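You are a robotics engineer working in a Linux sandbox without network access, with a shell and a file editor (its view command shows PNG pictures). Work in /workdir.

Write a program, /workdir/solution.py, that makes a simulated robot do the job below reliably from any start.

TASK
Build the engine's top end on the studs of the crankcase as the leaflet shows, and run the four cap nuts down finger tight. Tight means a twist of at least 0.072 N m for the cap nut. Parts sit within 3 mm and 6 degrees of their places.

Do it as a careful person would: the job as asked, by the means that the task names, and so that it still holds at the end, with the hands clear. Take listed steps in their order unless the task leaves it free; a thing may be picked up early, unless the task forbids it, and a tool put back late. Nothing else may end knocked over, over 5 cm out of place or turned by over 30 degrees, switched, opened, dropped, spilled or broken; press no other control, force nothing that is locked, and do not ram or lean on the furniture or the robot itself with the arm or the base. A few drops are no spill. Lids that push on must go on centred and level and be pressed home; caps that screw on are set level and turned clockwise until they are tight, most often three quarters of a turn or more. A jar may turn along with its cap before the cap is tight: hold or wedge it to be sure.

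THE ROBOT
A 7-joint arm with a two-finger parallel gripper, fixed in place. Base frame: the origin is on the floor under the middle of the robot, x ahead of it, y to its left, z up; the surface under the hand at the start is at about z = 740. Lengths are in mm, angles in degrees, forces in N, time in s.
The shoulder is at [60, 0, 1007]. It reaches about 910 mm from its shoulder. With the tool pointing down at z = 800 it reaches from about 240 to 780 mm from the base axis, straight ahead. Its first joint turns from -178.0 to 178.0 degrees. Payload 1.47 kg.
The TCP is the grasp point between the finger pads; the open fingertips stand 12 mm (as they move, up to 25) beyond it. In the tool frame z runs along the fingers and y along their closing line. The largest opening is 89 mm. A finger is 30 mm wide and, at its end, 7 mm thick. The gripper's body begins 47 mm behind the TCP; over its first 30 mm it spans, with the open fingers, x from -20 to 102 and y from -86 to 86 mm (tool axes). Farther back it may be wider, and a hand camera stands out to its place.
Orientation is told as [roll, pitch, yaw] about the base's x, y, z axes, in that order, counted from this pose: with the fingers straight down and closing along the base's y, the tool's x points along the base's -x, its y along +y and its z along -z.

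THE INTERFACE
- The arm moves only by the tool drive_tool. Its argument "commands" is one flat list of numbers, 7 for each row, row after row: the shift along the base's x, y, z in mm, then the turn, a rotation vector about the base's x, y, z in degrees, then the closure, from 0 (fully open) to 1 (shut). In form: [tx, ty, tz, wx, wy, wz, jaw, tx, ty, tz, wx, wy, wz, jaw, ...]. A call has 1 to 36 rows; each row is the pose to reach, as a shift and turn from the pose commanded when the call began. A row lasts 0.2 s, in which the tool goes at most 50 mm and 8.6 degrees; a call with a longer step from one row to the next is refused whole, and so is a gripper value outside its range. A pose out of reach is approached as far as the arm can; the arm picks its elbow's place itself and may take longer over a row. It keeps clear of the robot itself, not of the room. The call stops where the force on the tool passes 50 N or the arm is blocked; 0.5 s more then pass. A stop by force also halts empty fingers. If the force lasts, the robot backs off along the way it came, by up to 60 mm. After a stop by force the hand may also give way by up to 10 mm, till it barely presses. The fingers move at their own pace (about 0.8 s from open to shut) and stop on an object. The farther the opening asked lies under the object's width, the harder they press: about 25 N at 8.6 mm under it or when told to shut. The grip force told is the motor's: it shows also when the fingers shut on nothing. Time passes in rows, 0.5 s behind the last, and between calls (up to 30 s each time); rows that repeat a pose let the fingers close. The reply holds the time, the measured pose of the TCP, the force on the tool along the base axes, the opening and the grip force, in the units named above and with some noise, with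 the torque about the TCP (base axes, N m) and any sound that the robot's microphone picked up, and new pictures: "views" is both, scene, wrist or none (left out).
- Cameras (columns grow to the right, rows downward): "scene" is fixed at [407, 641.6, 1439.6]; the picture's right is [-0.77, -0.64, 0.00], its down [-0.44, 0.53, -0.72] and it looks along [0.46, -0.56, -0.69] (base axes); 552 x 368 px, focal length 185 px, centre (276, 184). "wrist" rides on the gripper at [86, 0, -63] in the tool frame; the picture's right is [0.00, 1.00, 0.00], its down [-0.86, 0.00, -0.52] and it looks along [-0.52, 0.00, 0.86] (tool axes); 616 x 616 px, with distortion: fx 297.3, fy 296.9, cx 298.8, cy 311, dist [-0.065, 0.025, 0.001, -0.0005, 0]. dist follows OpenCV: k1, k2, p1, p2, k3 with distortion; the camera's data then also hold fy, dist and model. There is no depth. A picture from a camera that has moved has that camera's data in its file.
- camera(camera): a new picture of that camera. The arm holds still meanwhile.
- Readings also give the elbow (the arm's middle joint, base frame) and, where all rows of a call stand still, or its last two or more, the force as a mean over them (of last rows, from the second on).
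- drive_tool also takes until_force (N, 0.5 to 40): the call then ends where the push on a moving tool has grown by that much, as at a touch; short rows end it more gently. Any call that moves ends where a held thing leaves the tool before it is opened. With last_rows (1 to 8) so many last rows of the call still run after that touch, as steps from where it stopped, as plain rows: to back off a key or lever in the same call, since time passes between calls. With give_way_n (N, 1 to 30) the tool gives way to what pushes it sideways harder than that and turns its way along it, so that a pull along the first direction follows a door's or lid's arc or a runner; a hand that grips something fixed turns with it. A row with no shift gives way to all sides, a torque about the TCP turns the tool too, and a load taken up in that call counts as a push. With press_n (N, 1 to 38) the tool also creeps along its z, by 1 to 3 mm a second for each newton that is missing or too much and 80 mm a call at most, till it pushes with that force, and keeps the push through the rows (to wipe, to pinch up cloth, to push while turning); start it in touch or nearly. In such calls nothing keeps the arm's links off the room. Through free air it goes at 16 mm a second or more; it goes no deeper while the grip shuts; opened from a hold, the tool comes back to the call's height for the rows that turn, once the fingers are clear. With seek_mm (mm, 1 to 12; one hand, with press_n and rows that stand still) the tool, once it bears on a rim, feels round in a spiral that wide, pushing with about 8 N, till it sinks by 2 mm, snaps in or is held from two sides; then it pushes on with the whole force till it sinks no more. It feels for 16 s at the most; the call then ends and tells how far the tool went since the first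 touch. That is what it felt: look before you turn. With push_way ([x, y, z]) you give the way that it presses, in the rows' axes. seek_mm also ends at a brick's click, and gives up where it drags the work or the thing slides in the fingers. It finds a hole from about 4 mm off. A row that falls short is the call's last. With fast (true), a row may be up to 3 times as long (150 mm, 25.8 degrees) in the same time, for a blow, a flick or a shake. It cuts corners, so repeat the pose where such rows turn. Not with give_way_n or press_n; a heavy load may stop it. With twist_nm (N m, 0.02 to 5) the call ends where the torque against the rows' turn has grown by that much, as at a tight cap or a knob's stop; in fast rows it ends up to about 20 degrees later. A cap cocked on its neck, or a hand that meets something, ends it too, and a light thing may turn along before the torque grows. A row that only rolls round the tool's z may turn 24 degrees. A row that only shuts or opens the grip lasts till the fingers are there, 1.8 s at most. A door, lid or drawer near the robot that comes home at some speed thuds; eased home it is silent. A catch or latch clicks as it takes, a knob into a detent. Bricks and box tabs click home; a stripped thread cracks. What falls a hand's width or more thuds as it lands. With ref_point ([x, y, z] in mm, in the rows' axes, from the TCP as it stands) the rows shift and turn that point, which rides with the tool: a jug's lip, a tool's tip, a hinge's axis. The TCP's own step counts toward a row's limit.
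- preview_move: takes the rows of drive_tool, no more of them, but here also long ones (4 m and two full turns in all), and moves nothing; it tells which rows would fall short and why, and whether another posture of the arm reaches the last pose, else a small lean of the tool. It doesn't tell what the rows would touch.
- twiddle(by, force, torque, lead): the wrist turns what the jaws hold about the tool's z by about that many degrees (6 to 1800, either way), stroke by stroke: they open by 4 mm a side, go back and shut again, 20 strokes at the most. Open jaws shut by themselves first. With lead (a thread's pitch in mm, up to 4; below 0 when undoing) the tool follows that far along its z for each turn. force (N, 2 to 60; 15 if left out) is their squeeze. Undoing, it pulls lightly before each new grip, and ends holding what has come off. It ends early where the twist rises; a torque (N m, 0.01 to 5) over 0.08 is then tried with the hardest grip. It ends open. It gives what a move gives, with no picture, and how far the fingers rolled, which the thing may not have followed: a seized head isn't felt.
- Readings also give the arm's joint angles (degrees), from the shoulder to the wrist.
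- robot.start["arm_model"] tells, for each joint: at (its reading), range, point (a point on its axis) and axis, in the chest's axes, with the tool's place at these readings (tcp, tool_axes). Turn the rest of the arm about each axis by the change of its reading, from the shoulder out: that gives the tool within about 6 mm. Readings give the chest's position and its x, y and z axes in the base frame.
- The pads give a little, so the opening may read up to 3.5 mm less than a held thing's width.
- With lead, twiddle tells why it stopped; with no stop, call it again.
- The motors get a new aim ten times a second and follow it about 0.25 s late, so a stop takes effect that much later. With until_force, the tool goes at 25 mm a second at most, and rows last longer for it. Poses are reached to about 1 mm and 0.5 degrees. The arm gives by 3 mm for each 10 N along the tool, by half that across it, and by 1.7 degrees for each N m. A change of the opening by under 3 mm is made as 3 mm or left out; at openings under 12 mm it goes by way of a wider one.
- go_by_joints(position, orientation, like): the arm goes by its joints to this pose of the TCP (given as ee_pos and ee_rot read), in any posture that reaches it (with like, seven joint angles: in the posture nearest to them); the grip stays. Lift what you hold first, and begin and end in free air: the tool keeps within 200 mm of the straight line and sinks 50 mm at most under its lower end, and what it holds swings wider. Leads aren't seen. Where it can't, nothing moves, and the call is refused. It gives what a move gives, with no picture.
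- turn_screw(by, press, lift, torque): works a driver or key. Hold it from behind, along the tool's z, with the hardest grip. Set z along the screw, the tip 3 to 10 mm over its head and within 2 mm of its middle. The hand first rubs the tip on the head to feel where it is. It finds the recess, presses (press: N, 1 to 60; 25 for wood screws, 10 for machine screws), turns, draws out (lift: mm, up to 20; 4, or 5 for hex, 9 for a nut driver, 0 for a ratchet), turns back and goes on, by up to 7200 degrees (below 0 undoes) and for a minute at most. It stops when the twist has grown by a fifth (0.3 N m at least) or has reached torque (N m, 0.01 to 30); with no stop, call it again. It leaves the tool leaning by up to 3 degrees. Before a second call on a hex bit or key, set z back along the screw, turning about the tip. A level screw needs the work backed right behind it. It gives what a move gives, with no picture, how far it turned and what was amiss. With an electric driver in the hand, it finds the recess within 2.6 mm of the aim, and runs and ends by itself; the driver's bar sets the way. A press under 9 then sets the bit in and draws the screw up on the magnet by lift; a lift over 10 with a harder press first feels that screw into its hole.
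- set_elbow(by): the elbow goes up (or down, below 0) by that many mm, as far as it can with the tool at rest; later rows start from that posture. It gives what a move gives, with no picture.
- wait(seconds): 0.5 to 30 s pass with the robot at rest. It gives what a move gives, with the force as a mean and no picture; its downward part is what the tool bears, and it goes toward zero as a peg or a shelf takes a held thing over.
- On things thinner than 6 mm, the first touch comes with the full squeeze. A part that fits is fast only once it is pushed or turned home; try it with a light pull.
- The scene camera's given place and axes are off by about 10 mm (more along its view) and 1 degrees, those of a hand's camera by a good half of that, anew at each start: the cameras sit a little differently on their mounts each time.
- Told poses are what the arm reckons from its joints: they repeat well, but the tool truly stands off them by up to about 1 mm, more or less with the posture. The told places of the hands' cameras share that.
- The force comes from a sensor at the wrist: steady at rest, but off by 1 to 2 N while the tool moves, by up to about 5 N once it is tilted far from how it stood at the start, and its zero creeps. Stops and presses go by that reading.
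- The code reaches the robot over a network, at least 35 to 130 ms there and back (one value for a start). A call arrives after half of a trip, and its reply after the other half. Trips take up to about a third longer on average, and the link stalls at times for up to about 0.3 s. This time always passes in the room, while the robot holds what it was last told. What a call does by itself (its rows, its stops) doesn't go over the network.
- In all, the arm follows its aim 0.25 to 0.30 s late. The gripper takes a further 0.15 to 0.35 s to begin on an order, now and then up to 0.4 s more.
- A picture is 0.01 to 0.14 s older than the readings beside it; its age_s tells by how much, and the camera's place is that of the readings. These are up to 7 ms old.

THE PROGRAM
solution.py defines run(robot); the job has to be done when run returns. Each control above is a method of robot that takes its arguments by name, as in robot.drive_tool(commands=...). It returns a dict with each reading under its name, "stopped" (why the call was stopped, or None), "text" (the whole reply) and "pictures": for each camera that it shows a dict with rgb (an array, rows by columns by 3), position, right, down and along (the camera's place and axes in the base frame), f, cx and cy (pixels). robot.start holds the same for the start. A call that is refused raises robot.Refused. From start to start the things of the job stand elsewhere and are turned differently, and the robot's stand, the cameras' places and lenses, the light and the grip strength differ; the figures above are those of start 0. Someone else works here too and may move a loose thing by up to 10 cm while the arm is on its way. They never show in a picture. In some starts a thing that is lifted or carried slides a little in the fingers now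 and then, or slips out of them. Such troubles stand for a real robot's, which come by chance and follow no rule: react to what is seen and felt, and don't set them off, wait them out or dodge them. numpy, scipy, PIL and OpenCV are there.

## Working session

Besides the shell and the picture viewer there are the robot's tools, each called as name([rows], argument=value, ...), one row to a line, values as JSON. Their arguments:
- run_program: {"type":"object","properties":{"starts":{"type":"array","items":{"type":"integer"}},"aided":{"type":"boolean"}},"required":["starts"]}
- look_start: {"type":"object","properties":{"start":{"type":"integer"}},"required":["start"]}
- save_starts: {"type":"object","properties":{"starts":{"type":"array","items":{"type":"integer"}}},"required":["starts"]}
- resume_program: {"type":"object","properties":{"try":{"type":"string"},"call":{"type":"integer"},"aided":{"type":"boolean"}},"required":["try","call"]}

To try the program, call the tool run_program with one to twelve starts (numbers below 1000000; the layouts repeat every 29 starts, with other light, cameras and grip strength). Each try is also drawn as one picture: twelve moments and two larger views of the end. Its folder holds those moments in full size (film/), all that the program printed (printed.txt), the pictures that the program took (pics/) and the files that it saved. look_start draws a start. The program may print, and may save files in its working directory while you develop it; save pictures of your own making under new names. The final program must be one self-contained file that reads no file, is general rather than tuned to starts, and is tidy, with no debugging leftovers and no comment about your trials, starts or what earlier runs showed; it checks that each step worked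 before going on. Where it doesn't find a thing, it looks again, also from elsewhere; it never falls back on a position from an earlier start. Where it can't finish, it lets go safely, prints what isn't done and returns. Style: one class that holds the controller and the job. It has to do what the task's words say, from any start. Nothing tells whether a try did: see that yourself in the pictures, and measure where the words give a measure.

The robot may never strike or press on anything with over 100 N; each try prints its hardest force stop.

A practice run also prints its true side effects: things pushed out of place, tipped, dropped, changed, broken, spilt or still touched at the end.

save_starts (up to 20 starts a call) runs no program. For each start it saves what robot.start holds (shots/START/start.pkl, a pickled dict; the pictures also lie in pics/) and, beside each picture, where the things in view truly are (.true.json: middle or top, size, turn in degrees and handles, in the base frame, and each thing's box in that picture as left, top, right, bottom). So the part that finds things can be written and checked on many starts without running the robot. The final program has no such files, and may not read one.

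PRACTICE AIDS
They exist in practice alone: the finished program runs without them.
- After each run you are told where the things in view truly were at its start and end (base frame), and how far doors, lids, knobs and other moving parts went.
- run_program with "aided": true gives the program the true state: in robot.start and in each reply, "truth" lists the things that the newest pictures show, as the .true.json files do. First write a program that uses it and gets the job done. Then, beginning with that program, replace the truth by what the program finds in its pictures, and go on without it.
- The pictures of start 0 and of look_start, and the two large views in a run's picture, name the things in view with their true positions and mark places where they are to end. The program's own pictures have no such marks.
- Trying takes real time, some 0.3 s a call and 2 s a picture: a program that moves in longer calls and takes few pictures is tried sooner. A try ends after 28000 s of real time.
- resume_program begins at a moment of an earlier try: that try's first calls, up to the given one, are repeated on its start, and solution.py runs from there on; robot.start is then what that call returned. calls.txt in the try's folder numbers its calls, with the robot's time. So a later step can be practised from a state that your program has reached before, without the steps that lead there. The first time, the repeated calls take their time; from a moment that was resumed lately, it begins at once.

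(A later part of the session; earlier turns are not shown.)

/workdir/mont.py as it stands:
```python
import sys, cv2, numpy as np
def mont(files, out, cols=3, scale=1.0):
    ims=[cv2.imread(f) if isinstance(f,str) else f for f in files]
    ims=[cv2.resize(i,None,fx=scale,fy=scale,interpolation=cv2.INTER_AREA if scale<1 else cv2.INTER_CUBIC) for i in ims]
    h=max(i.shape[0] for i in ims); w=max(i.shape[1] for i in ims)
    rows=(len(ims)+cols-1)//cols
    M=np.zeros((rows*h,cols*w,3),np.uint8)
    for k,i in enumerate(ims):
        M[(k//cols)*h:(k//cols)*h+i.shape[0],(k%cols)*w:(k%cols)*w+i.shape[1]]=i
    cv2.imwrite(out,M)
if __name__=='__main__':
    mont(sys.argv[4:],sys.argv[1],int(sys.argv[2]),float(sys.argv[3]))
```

View /workdir/v/a.png

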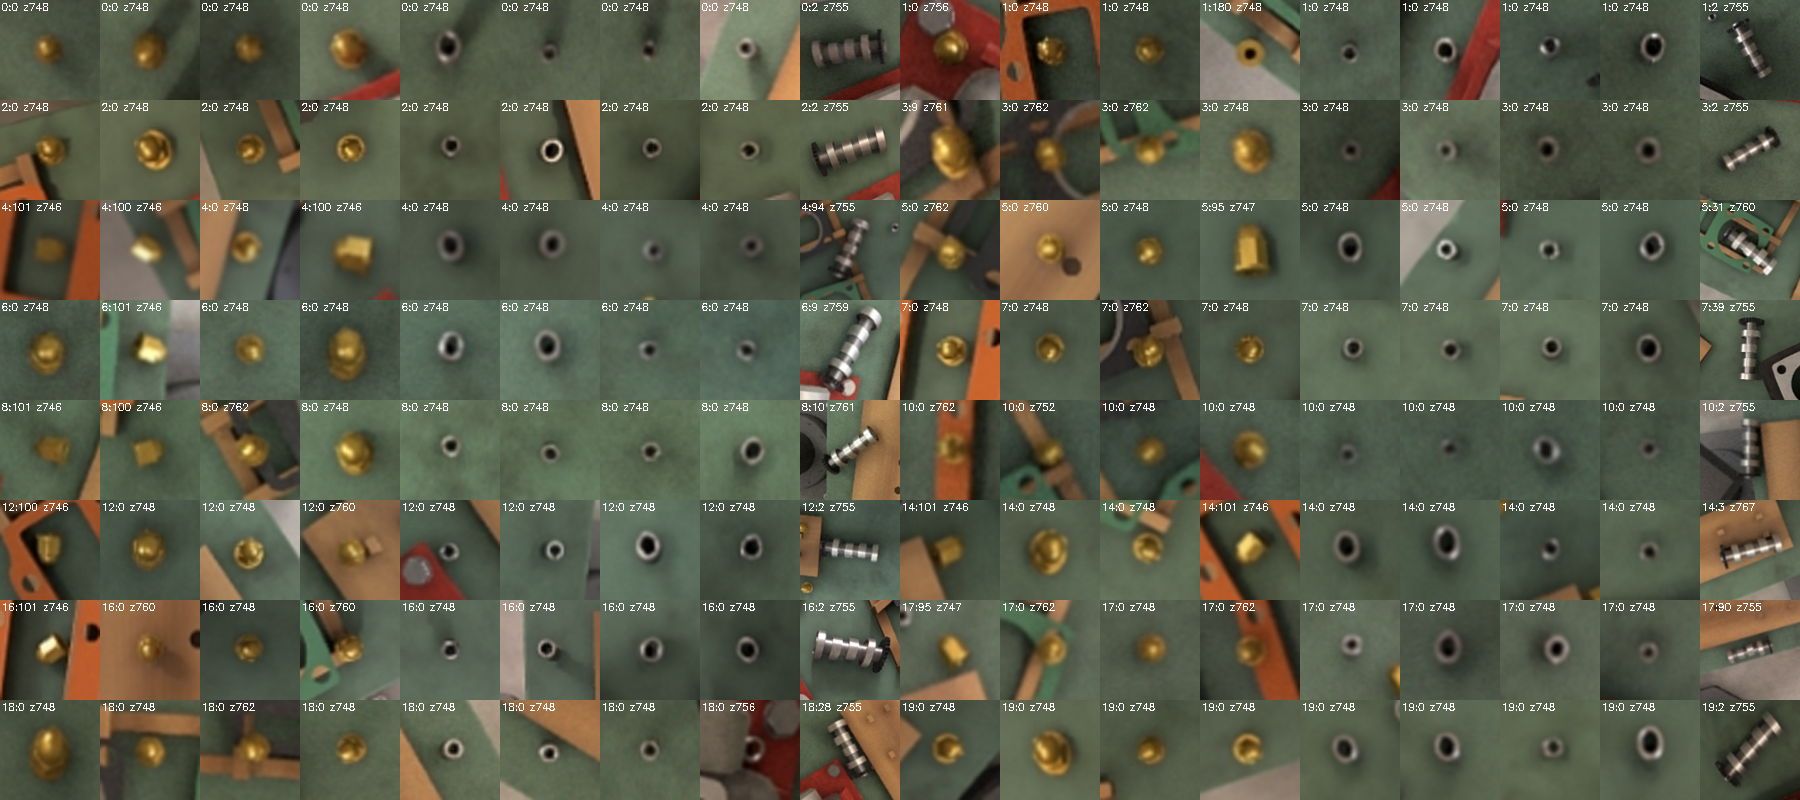

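View /workdir/v/b.png

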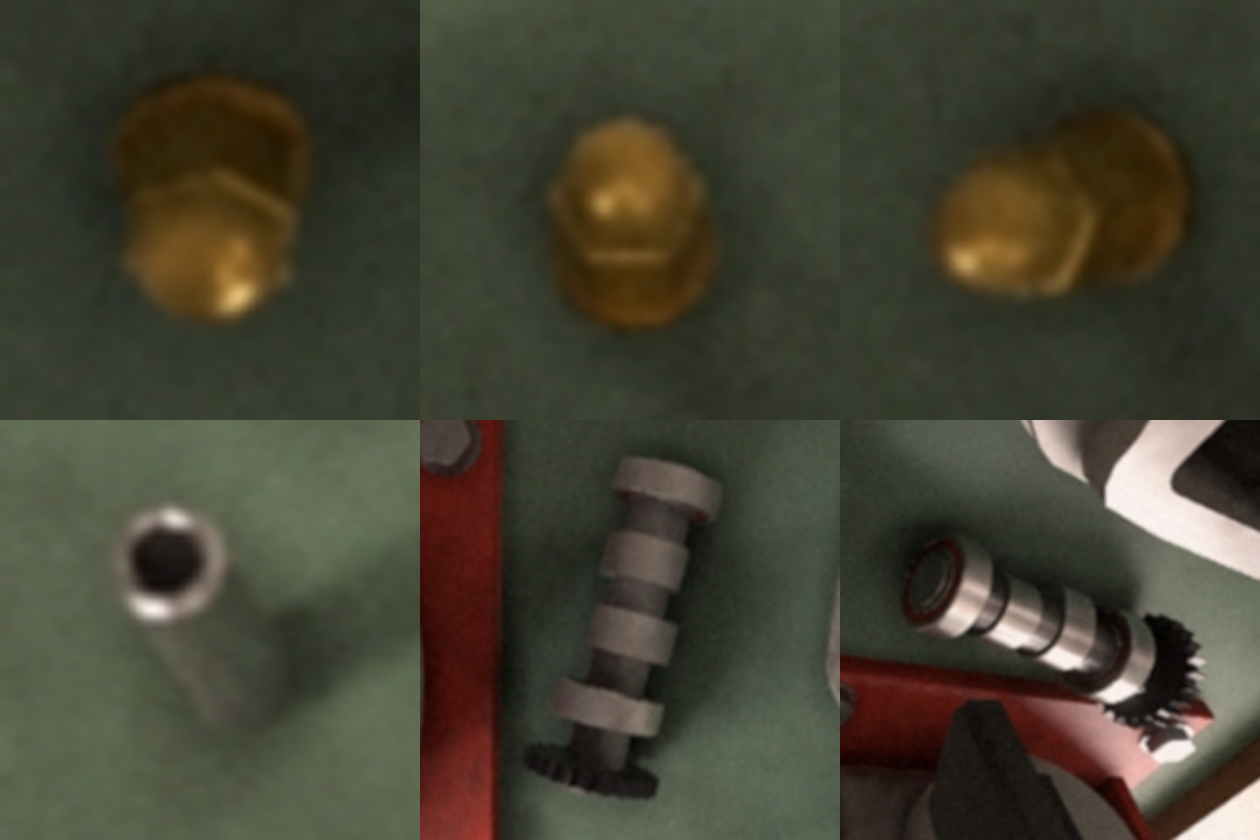

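```bash
cd /workdir; ls; ls src dev runs; wc -l src/*.py dev/*.py off.py
```

```text
__pycache__
base_dev.py
cal0.npy
cal0.py
dev
last.sh
lib.py
m2.py
m3.py
meas.py
mk.sh
mont.py
off.py
pics
runs
shots
solution.py
src
start0
t1.py
v
vis_dev.py
dev:
e1.py
survey.py
x.py

runs:
002_start1
003_start0
004_start0
005_start0
006_start0
007_start3
008_start3
009_start0
009_start18
010_start1
010_start2
010_start3
010_start4
010_start5
010_start6
010_start7
010_start8
010_start9
011_start10
011_start11
011_start12
011_start13
011_start14
011_start15
011_start16
011_start17
011_start19
012_start0
013_start0
014_start0
015_start0
016_start0
017_start0
018_start0
019_start0
020_start0
021_start0
022_start0

src:
00_head.py
05_parts.py
10_init.py
20_motion.py
30_camera.py
40_edges.py
  115 src/00_head.py
   48 src/05_parts.py
   20 src/10_init.py
   91 src/20_motion.py
  108 src/30_camera.py
   73 src/40_edges.py
   20 dev/e1.py
   48 dev/survey.py
   74 dev/x.py
   40 off.py
  637 total
```

```bash
cd /workdir; cat src/00_head.py src/05_parts.py src/10_init.py src/20_motion.py
```

```text
"""Builds an engine's top end on the studs of its crankcase.

Lengths are in mm and angles in degrees. A pose is a 4 x 4 matrix. A part's frame
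has its origin on the cylinder's axis in its top face, x away from the chain
tunnel and z up; the engine's frame is the same, on the crankcase's deck.
"""
import itertools
from types import SimpleNamespace as Record

import cv2
import numpy as np
from scipy.optimize import least_squares
from scipy.spatial.transform import Rotation

UP = np.array([0.0, 0.0, 1.0])
TOOL_DOWN = np.diag([-1.0, 1.0, -1.0])
FULL_OPEN = 88.8
CAMERA_PITCH = 31.2


def unit(v):
    v = np.asarray(v, float)
    return v / np.maximum(np.linalg.norm(v, axis=-1, keepdims=True), 1e-9)


def spin(vector):
    """Rotation matrix of a rotation vector."""
    return cv2.Rodrigues(np.radians(np.asarray(vector, float)))[0]


def turn_of(matrix):
    """Rotation vector of a rotation matrix."""
    return Rotation.from_matrix(matrix[:3, :3]).as_rotvec(degrees=True)


def pose(position=(0, 0, 0), rotation=None):
    result = np.eye(4)
    result[:3, 3] = position
    if rotation is not None:
        result[:3, :3] = rotation
    return result


def flat(x, y, z, yaw=0.0):
    return pose((x, y, z), spin((0, 0, yaw)))


def inverse(frame):
    return pose(-frame[:3, :3].T @ frame[:3, 3], frame[:3, :3].T)


def carry(frame, points):
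    return np.asarray(points, float) @ frame[:3, :3].T + frame[:3, 3]


def shifted(frame, shift):
    return pose(frame[:3, 3] + shift, frame[:3, :3])


def gap(a, b):
    """Distance and angle between two poses."""
    return np.linalg.norm(b[:3, 3] - a[:3, 3]), np.linalg.norm(turn_of(b @ inverse(a)))


def blend(a, b, part):
    return pose(a[:3, 3] + part * (b[:3, 3] - a[:3, 3]), spin(part * turn_of(b @ inverse(a))) @ a[:3, :3])


def heading(vector):
    return np.degrees(np.arctan2(vector[1], vector[0]))


def bearing(angle):
    return np.array([np.cos(np.radians(angle)), np.sin(np.radians(angle)), 0.0])


def wrap(angle):
    return (angle + 180.0) % 360.0 - 180.0


def angle_between(a, b):
    return np.degrees(np.arccos(np.clip(unit(a) @ unit(b), -1, 1)))


def attitude(side, lean=0.0, roll=0.0):
    """Tool axes with the camera toward the heading `side` and the hand leaning that way."""
    return spin((0, 0, side + 180)) @ spin((0, -lean, 0)) @ spin((roll, 0, 0)) @ TOOL_DOWN


def tip_reach(width):
    """How far the fingertips stand beyond the TCP; they move on an arc."""
    swing = 35.5 - (FULL_OPEN - width) / 2
    return np.sqrt(55.0 ** 2 - swing ** 2) - 30.0


def corners(low, high):
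    return np.array(list(itertools.product(*zip(low, high))), float)


def hand_pieces(width):
    """The hand as hexahedra in the tool frame: four corners at each of two levels."""
    def prism(x0, y0, z0, x1, y1, z1):
        return np.array([[x, y, z] for xs, ys, z in ((x0, y0, z0), (x1, y1, z1))
                         for x in xs for y in ys], float)

    tip, half = tip_reach(width), width / 2
    finger = [prism((-15, 15), (half, half + 7), tip, (-15, 15), (half, half + 7), tip - 15),
              prism((-16, 16), (half, half + 10), tip - 15, (-16, 16), (half, half + 11), tip - 38),
              prism((-16, 16), (half + 2, half + 20), tip - 38, (-16, 16), (half + 2, half + 30), tip - 55),
              prism((-8, 8), (half + 5, half + 36), tip - 55, (-8, 8), (25, half + 42), tip - 80)]
    body = [prism((-20, 29), (-49, 49), -47, (-38, 38), (-45, 45), -150),
            prism((-58, -20), (-17, 17), -77, (-58, -20), (-17, 17), -116),
            prism((80, 100), (-20, 20), -52, (72, 110), (-20, 20), -75),
            prism((60, 110), (-20, 20), -75, (30, 90), (-20, 20), -115)]
    return finger + [piece * (1, -1, 1) for piece in finger] + body


def stroke(vertices, z=0.0):
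    """Points and tangents along a line of (x, y) vertices."""
    vertices = np.c_[vertices, np.full(len(vertices), z)]
    pieces = []
    for start, end in zip(vertices, vertices[1:]):
        count = int(np.linalg.norm(end - start) / 2.5) + 1
        parts = (np.arange(count)[:, None] + 0.5) / count
        pieces.append(np.c_[start + parts * (end - start), np.tile(unit(end - start), (count, 1))])
    return np.vstack(pieces)


def ring(x, y, radius, z=0.0):
    angles = np.linspace(0, 2 * np.pi, int(2 * radius) + 12, endpoint=False)
    cos, sin, zero = np.cos(angles), np.sin(angles), np.zeros_like(angles)
    return np.c_[x + radius * cos, y + radius * sin, z + zero, -sin, cos, zero]


def both_sides(vertices, z=0.0):
    return [stroke(np.multiply(vertices, (1, side)), z) for side in (1, -1)]


def window(left, right, half):
    return both_sides([(left, 0), (left, half - 2), (left + 2, half), (right - 2, half), (right, half - 2), (right, 0)])


def casting(name, height, lines):
    return Record(name=name, height=height, lines=np.vstack(lines))


DECK, PISTON_TOP, STUD_TIP = 100.0, 39.0, 153.5
STUDS = np.array([(28.0, 27.0), (-28.0, -27.0), (28.0, -27.0), (-28.0, 27.0)])
RIM = both_sides([(-63.1, 0), (-62.1, 23.8), (-58.2, 27.2), (-50.5, 28.1), (-43.4, 31), (-34.4, 36.3), (-15, 37.1),
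                  (15, 37.1), (34.5, 35.9), (37.3, 32.4), (38.3, 0)])
TUNNEL = window(-55.7, -42.2, 20.6)
WIDE_HOLES = [ring(x, y, 5.1) for x, y in STUDS]
HOLES = [ring(x, y, 3.5) for x, y in STUDS]
BOSSES = [boss[np.abs(boss[:, 1]) > 22] for boss in (ring(x, y, 8.0) for x, y in STUDS)]

BASE_GASKET = casting("base gasket", 1.0, RIM + TUNNEL + WIDE_HOLES + [ring(0, 0, 28.2)])
FIRE_GASKET = casting("fire ring gasket", 1.5, RIM + TUNNEL + WIDE_HOLES + [ring(0, 0, 25.2), ring(0, 0, 28.5)])
COVER_GASKET = casting("cover gasket", 1.0, RIM + window(-55.7, 28, 18.6) + WIDE_HOLES)
BARREL = casting("barrel", 76.0, RIM + TUNNEL + WIDE_HOLES[:2] + HOLES[2:] + [ring(0, 0, 25.0)])
HEAD = casting("head", 52.0, RIM + HOLES + both_sides([(-56, 0), (-56, 16.7), (-54, 18.7), (-38, 18.7), (-38, 13)])
               + both_sides([(-28, 13), (-28, 18.7), (16, 18.7), (16, 13)]) + both_sides([(27.7, 0), (27.7, 16)]))
COVER = casting("cover", 25.0, BOSSES + HOLES + both_sides([(-58.4, 0), (-58.4, 21.5), (-35, 21.5)])
                + both_sides([(-21, 21.5), (21, 21.5)]) + both_sides([(31.5, 0), (31.5, 19)]))


class TopEndBuilder:
    """The controller and the job."""

    def __init__(self, robot):
        self.robot = robot
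        start = robot.start
        self.read(start)
        self.jaw = 0.0
        self.aim = self.tool
        model = start["arm_model"]
        chest = np.array(start["chest position"])
        self.arm = Record(at=np.array(model["at"]), limits=np.array(model["range"]),
                          points=np.array(model["point"]) + chest, axes=unit(model["axis"]),
                          tool=self.tool.copy())
        self.shoulder = self.arm.points[0]
        self.mount = None
        self.bench = 740.0
        self.engine = None

    # ------------------------------------------------------------------ kinematics

    def forward(self, joints):
        """The tool's pose, and each joint's point and axis."""
        rotation, shift, points, axes = np.eye(3), np.zeros(3), [], []
        for point, axis, angle in zip(self.arm.points, self.arm.axes, joints - self.arm.at):
            points.append(rotation @ point + shift)
            axes.append(rotation @ axis)
            rotation = rotation @ spin(axis * angle)
            shift = points[-1] - rotation @ point
        return pose(shift, rotation) @ self.arm.tool, np.array(points), np.array(axes)

    def solve(self, goal, seed=None):
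        """Elbow-up joint angles for a tool pose, well inside their limits, or None."""
        wrist = carry(goal, (0, 0, -247)) - self.shoulder
        if np.linalg.norm(wrist) > 722:
            return None
        if seed is None:
            azimuth = heading(wrist)
            seed = [azimuth, 10, 0, 100, 0, 80, wrap(azimuth - heading(goal[:3, 1]) - 90)]
        joints = np.array(seed, float)
        ease = np.array([1, 1, 0.05, 1, 1, 1, 1])
        for _ in range(25):
            tool, points, axes = self.forward(joints)
            error = np.r_[(goal[:3, 3] - tool[:3, 3]) / 300, np.radians(turn_of(goal @ inverse(tool)))]
            if np.abs(error).max() < 1e-3:
                break
            jacobian = np.vstack([np.cross(axes, tool[:3, 3] - points).T / 300, axes.T]) * ease
            step = ease * (jacobian.T @ np.linalg.solve(jacobian @ jacobian.T + 2e-4 * np.eye(6), error))
            joints += np.degrees(step * min(1.0, 0.5 / np.abs(step).max()))
        else:
            return None
        return joints

    # ------------------------------------------------------------------ moving

    def read(self, reply):
        rotation = Rotation.from_euler("xyz", reply["ee_rot"], degrees=True).as_matrix()
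        self.tool = pose(reply["ee_pos"], rotation @ TOOL_DOWN)
        self.joints = np.array(reply["joint angles"], float)
        self.force = np.array(reply.get("mean force", reply["wrist_force"]), float)
        self.width = reply["gripper_width"]
        self.reply = reply
        return reply

    def drive(self, rows, **options):
        commands = [float(value) for row in rows for value in (*row, self.jaw)]
        return self.read(self.robot.drive_tool(commands=commands, **options))

    def pause(self, rows=1, **options):
        return self.drive(np.zeros((rows, 6)), **options)

    def swing(self, goal, joints):
        angles = Rotation.from_matrix(goal[:3, :3] @ TOOL_DOWN).as_euler("xyz", degrees=True)
        reply = self.read(self.robot.go_by_joints(position=goal[:3, 3].tolist(), orientation=angles.tolist(),
                                                  like=joints.tolist()))
        self.aim = self.tool if reply["stopped"] else goal

    def follow(self, path, **options):
        """Drives through poses, one to a row; False if a stop ended it."""
        for first in range(0, len(path), 36):
            poses = path[first:first + 36]
            rows = [np.r_[goal[:3, 3] - self.aim[:3, 3], turn_of(goal @ inverse(self.aim))] for goal in poses]
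            if self.drive(rows, **options)["stopped"]:
                self.aim = self.tool
                return False
            self.aim = poses[-1]
        return True

    def glide(self, goal, pace=30.0, **options):
        """A straight move of `pace` mm a row at the most."""
        length, angle = gap(self.aim, goal)
        count = int(max(length / pace, angle / min(7.5, pace / 3))) + 1
        return self.follow([blend(self.aim, goal, part / count) for part in range(1, count + 1)], **options)

    def settle(self, goal, pace=30.0):
        """A straight move through free air, corrected for what the arm gives under its load."""
        for _ in range(4):
            if not self.glide(goal, pace):
                return False
            length, angle = gap(self.tool, goal)
            if length < 0.6 and angle < 0.35:
                break
            self.aim = blend(self.aim, self.tool, 1.0 if length > 1.3 else 0.5)
        return length < 2

    def set_width(self, width):
        self.jaw = float(np.clip(1 - width / FULL_OPEN, 0, 1))
        self.pause()
        self.pause(2)
```

```bash
cd /workdir; cat src/30_camera.py src/40_edges.py; cat dev/survey.py
```

```text
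    # ------------------------------------------------------------------ the hand camera

    def snap(self):
        """A picture from the hand, at rest."""
        picture = self.pause(views="wrist")["pictures"]["wrist"]
        told = np.array([picture["right"], picture["down"], picture["along"]]).T
        told = Rotation.from_matrix(told).as_matrix()
        if self.mount is None:
            self.mount = pose(told.T @ (picture["position"] - self.tool[:3, 3]))
            self.told_axes = self.tool[:3, :3].T @ told
        lens = np.array([[picture["f"], 0, picture["cx"]], [0, picture["fy"], picture["cy"]], [0, 0, 1]])
        view = Record(rgb=np.ascontiguousarray(picture["rgb"]), lens=lens, dist=np.array(picture["dist"], float),
                      told=pose(self.tool[:3, 3], told), tool=self.tool.copy(), width=self.width)
        return self.develop(view)

    def develop(self, view):
        """Sets the picture's true camera pose and marks what the hand doesn't hide."""
        view.eye = view.told @ self.mount
        view.soft = cv2.GaussianBlur(np.sqrt(view.rgb.astype(np.float32) + 4), (0, 0), 0.7)
        view.clear = np.ones(view.rgb.shape[:2], np.uint8)
        weights = np.linspace(0, 1, 6)[:, None, None, None]
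        for piece in hand_pieces(view.width)[:9]:
            points = (weights * piece[:, None] + (1 - weights) * piece[None]).reshape(-1, 3)
            local = carry(inverse(view.eye) @ view.tool, points)
            ahead = np.hypot(local[:, 0], local[:, 1]) < 2.2 * local[:, 2]
            if ahead.sum() > 2:
                pixels = self.project(view, carry(view.tool, points[ahead]))
                cv2.fillConvexPoly(view.clear, cv2.convexHull(np.round(pixels).astype(np.int32)), 0)
        view.clear[[0, -1]] = view.clear[:, [0, -1]] = 0
        view.clear = cv2.erode(view.clear, np.ones((5, 5), np.uint8))
        return view

    @staticmethod
    def project(view, points):
        local = carry(inverse(view.eye), points)
        depth = np.maximum(local[..., 2], 0.3 * np.hypot(local[..., 0], local[..., 1]) + 1e-6)
        x, y = local[..., 0] / depth, local[..., 1] / depth
        k1, k2, p1, p2, k3 = view.dist
        r = x * x + y * y
        gain = 1 + r * (k1 + r * (k2 + r * k3))
        u = x * gain + 2 * p1 * x * y + p2 * (r + 2 * x * x)
        v = y * gain + 2 * p2 * x * y + p1 * (r + 2 * y * y)
        return np.stack([u * view.lens[0, 0] + view.lens[0, 2], v * view.lens[1, 1] + view.lens[1, 2]], -1)

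    @staticmethod
    def sight_lines(view, pixels):
        """Directions in the camera's frame, with a depth of one."""
        pixels = np.asarray(pixels, float).reshape(-1, 1, 2)
        plane = cv2.undistortPointsIter(pixels, view.lens, view.dist, None, None, (3, 20, 1e-8))[:, 0]
        return np.c_[plane, np.ones(len(plane))]

    @staticmethod
    def sample(image, pixels, mode=cv2.INTER_LINEAR):
        flat_pixels = np.asarray(pixels, np.float32).reshape(-1, 2)
        count = len(flat_pixels)
        padded = np.resize(flat_pixels, (count // 512 + 1, 512, 2))
        values = cv2.remap(image, padded, None, mode)
        return values.reshape(-1, *image.shape[2:])[:count].reshape(*np.shape(pixels)[:-1], *image.shape[2:])

    @staticmethod
    def lattice(frame, half_x, half_y, step):
        """Points of a level grid round a frame's origin: rows along y, columns along x."""
        x, y = np.meshgrid(np.arange(-half_x, half_x + step / 2, step), np.arange(-half_y, half_y + step / 2, step))
        return carry(frame, np.stack([x, y, np.zeros_like(x)], -1))

    def rectify(self, view, points):
        """The picture's colours at the points, and where it shows them."""
        pixels = self.project(view, points)
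        return self.sample(view.rgb, pixels), self.sample(view.clear, pixels, cv2.INTER_NEAREST) > 0

    def calibrate(self, views):
        """Finds how the camera truly sits on the hand from features that the pictures share."""
        sift, matcher = cv2.SIFT_create(1500, contrastThreshold=0.015, enable_precise_upscale=True), cv2.BFMatcher()
        features = []
        for view in views:
            mask = cv2.erode(view.clear, np.ones((51, 51), np.uint8))
            spots, marks = sift.detectAndCompute(cv2.cvtColor(view.rgb, cv2.COLOR_RGB2GRAY), mask)
            features.append((self.sight_lines(view, [spot.pt for spot in spots]), marks))
        pairs, lines = [], []
        for i, j in itertools.combinations(range(len(views)), 2):
            for best, second in matcher.knnMatch(features[i][1], features[j][1], k=2):
                if best.distance < 0.7 * second.distance:
                    pairs.append((i, j))
                    lines.append((features[i][0][best.queryIdx], features[j][0][best.trainIdx]))
        pairs, lines = np.array(pairs), unit(lines)
        told, first = np.array([view.told for view in views]), self.mount

        def misses(change, chosen):
            eyes = (told @ first @ pose(change[:3], spin(change[3:])))[pairs[chosen]]
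            rays = np.einsum("nkij,nkj->nki", eyes[..., :3, :3], lines[chosen])
            base = eyes[:, 1, :3, 3] - eyes[:, 0, :3, 3]
            normals = np.cross(base[:, None], rays)
            return 300 * np.sum(rays[:, 0] * normals[:, 1], -1) / np.sqrt(np.sum(normals ** 2, (1, 2)) + 1e-6)

        change = np.zeros(6)
        for gate, scale in ((30, 4), (6, 1), (2, 0.4)):
            chosen = np.abs(misses(change, slice(None))) < gate
            change = least_squares(misses, change, args=(chosen,), loss="cauchy", f_scale=scale).x
        self.mount = first @ pose(change[:3], spin(change[3:]))
        for view in views:
            self.develop(view)
        return np.sum(np.abs(misses(change, slice(None))) < 1)

    def camera_pose(self, eye, side, tilt):
        """The tool pose that puts the camera at `eye`, looking away from `side`, `tilt` off the vertical."""
        rotation = attitude(side, tilt - CAMERA_PITCH)
        return pose(eye - rotation @ self.told_axes @ self.mount[:3, 3], rotation)

    # ------------------------------------------------------------------ fitting outlines to pictures

    def nearest_edges(self, view, points, tangents, reach):
        """For each outline point: the edge's pixel across the outline, its normal and its weight."""
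        pixels = self.project(view, points)
        along = unit(self.project(view, points + 0.5 * tangents) - pixels)
        normals = along[:, ::-1] * (1, -1)
        offsets = np.arange(-reach - 1, reach + 1.1, 0.5)
        probes = pixels[:, None] + offsets[:, None] * normals[:, None]
        profile = sum(self.sample(view.soft, probes + side * along[:, None]) for side in (-1, 0, 1)) / 3
        slope = np.linalg.norm(profile[:, 2:] - profile[:, :-2], axis=-1)
        before, here, after = slope[:, :-2], slope[:, 1:-1], slope[:, 2:]
        peaks = np.where((here >= before) & (here > after), here, 0)
        best = np.argmax(peaks * np.exp(-(offsets[2:-2] / reach) ** 2), 1)
        before, here, after, peak = (a[np.arange(len(best)), best] for a in (before, here, after, peaks))
        found = offsets[2:-2][best] + 0.25 * (after - before) / np.maximum(2 * here - before - after, 1e-6) * (peak > 0)
        visible = self.sample(view.clear, probes[:, [0, -1]], cv2.INTER_NEAREST).all(1)
        weights = visible * peak ** 2 / (peak ** 2 + 0.15 ** 2)
        return pixels + found[:, None] * normals, normals, weights, visible

    def fit(self, views, outline, values, slack, reaches=(8, 5, 3, 2, 2)):
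        """Adjusts the values until outline(values, view) lies on the pictures' edges.

        `slack` tells how far each value may be off. Returns the values, the share
        of the visible outline that lies on an edge, and the values' uncertainty.
        """
        first, slack = np.array(values, float), np.array(slack, float)
        values, share, doubt = first.copy(), 0.0, slack
        for reach in reaches:
            rows, misses, weights, shown = [], [], [], 0
            for view in views:
                points, tangents = outline(values, view)
                targets, normals, weight, visible = self.nearest_edges(view, points, tangents, reach)
                pixels = self.project(view, points)
                rows.append(np.stack([np.sum((self.project(view, outline(values + step, view)[0]) - pixels) * normals, 1)
                                      for step in 0.01 * np.diag(slack)], 1) / 0.01)
                misses.append(np.sum((targets - pixels) * normals, 1))
                weights.append(weight)
                shown += visible.sum()
            rows, misses, weights = np.vstack(rows), np.concatenate(misses), np.concatenate(weights)
            change = np.zeros(len(values))
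            for scale in np.array([1, 0.6, 0.4, 0.25, 0.25, 0.25]) * reach:
                trust = weights / (1 + ((misses - rows @ change) / scale) ** 2) ** 2
                normal = rows.T @ (rows * trust[:, None]) + np.eye(len(values))
                change = np.linalg.solve(normal, rows.T @ (trust * misses) + (first - values) / slack)
            values = values + change * slack
            share = np.sum(weights * (np.abs(misses - rows @ change) < 1)) / max(shown, 20)
            doubt = np.sqrt(np.diag(np.linalg.inv(normal))) * slack
        return values, share, doubt

    @staticmethod
    def flanks(view, centres, axis, radius):
        """The two outlines of a cylinder through the centres, as the camera sees them."""
        toward = view.eye[:3, 3] - centres
        toward = toward - np.outer(toward @ axis, axis)
        sine = np.minimum(radius / np.linalg.norm(toward, axis=1), 0.9)[:, None]
        toward, radius = unit(toward), np.reshape(radius, (-1, 1))
        across = np.cross(axis, toward) * np.sqrt(1 - sine ** 2)
        points = np.vstack([centres + radius * (sine * toward + side * across) for side in (-1, 1)])
        return points, np.tile(axis, (len(points), 1))

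    def fit_casting(self, views, part, guess, slack, reaches=(8, 5, 3, 2, 2)):
        """The part's pose near a guess, and the share of its outline that the pictures bear out."""
        def placed(values):
            return guess @ pose(values[:3], spin(values[3:]))

        def outline(values, view):
            frame = placed(values)
            return carry(frame, part.lines[:, :3]), part.lines[:, 3:] @ frame[:3, :3].T

        values, share, _ = self.fit(views, outline, np.zeros(6), slack, reaches)
        return placed(values), share


import pickle, time
LOG=open("log.txt","w")
_print=print
def print(*a): _print(*a,file=LOG,flush=True)
def run(robot):
    b=TopEndBuilder(robot); t0=time.time(); V=[]; TR={}
    def shot(tag):
        v=b.snap(); v.tag=tag; v.q=b.joints; V.append(v)
        for t in b.reply.get('truth',[]): TR[(t['name'],tuple(t['centre']))]=t
        return v
    def goto(T):
        q=b.solve(T)
        if q is None or abs(q[6])>168 or q[3]<8 or q[3]>170 or q[5]<10: return False
        try: b.swing(T,q); return True
        except robot.Refused as e: print('refused',e); return False
    shot('start'); S=b.shoulder*[1,1,0]
    az0=heading(b.tool[:3,3]-S)
    for az in (az0-35,az0,az0+35):
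        print(goto(b.camera_pose(S+bearing(az)*450+UP*1230,az+25,8)),b.joints); shot('over')
    P=b.lattice(flat(450,100,748),500,760,4); red=np.zeros(P.shape[:2]); n=np.zeros(P.shape[:2])
    for v in V:
        im,ok=b.rectify(v,P); im=im.astype(float)+5
        red+=ok&(im[...,0]>2.2*im[...,1])&(im[...,1]<1.4*im[...,2]); n+=ok
    red=np.minimum(1,2*red/np.maximum(n,1)).astype(np.float32); best=(-1,)
    for yaw in range(0,180,3):
        L=np.abs(b.lattice(flat(0,0,0,-yaw),140,140,4)); d=np.maximum(L[...,0]-93,L[...,1]-72)
        K=((d<0)&(d>-22))*1.-((d>6)&(d<25))*1.
        sc=cv2.filter2D(red,-1,K.astype(np.float32)); k=np.unravel_index(sc.argmax(),sc.shape)
        if sc[k]>best[0]: best=(sc[k],P[k],yaw)
    _,c,yaw=best
    if bearing(yaw+90)@(c-S)<0: yaw-=180
    E=flat(c[0],c[1],740,yaw); E=shifted(E,E[:3,0]*5); print('engine',best[0],E[:3,3],yaw)
    for k,(X,Y) in enumerate([(-255,-130),(-255,130),(-85,130),(-85,-130),(85,-130),(85,130),(255,130),(255,-130)]):
        eye=carry(E,(X,Y,385)); done=False
        for pull in (0,40,80,120,160,200):
            az=heading(eye-S); e=eye-bearing(az)*pull
            for ds in np.array((70,40,100,10))*(1 if k%2 else -1):
                if goto(b.camera_pose(e,az+ds,8)): done=True; break
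            if done: break
        print(X,Y,pull,ds,b.joints); shot('survey')
    top=carry(E,(0,0,300)); az=heading(top-S)
    for ds in (-135,-45,45,135):
        print(goto(pose(top,attitude(az+ds))),b.joints); shot('stud')
    m0=b.mount.copy(); n=b.calibrate(V); D=inverse(m0)@b.mount; print('cal',n,D[:3,3],turn_of(D))
    pickle.dump(dict(V=V,TR=list(TR.values()),E=E,m0=m0,mount=b.mount,told_axes=b.told_axes,arm=b.arm,start={k:v for k,v in robot.start.items() if k!='pictures'}),open('survey.pk','wb'))
    print(time.time()-t0)
```

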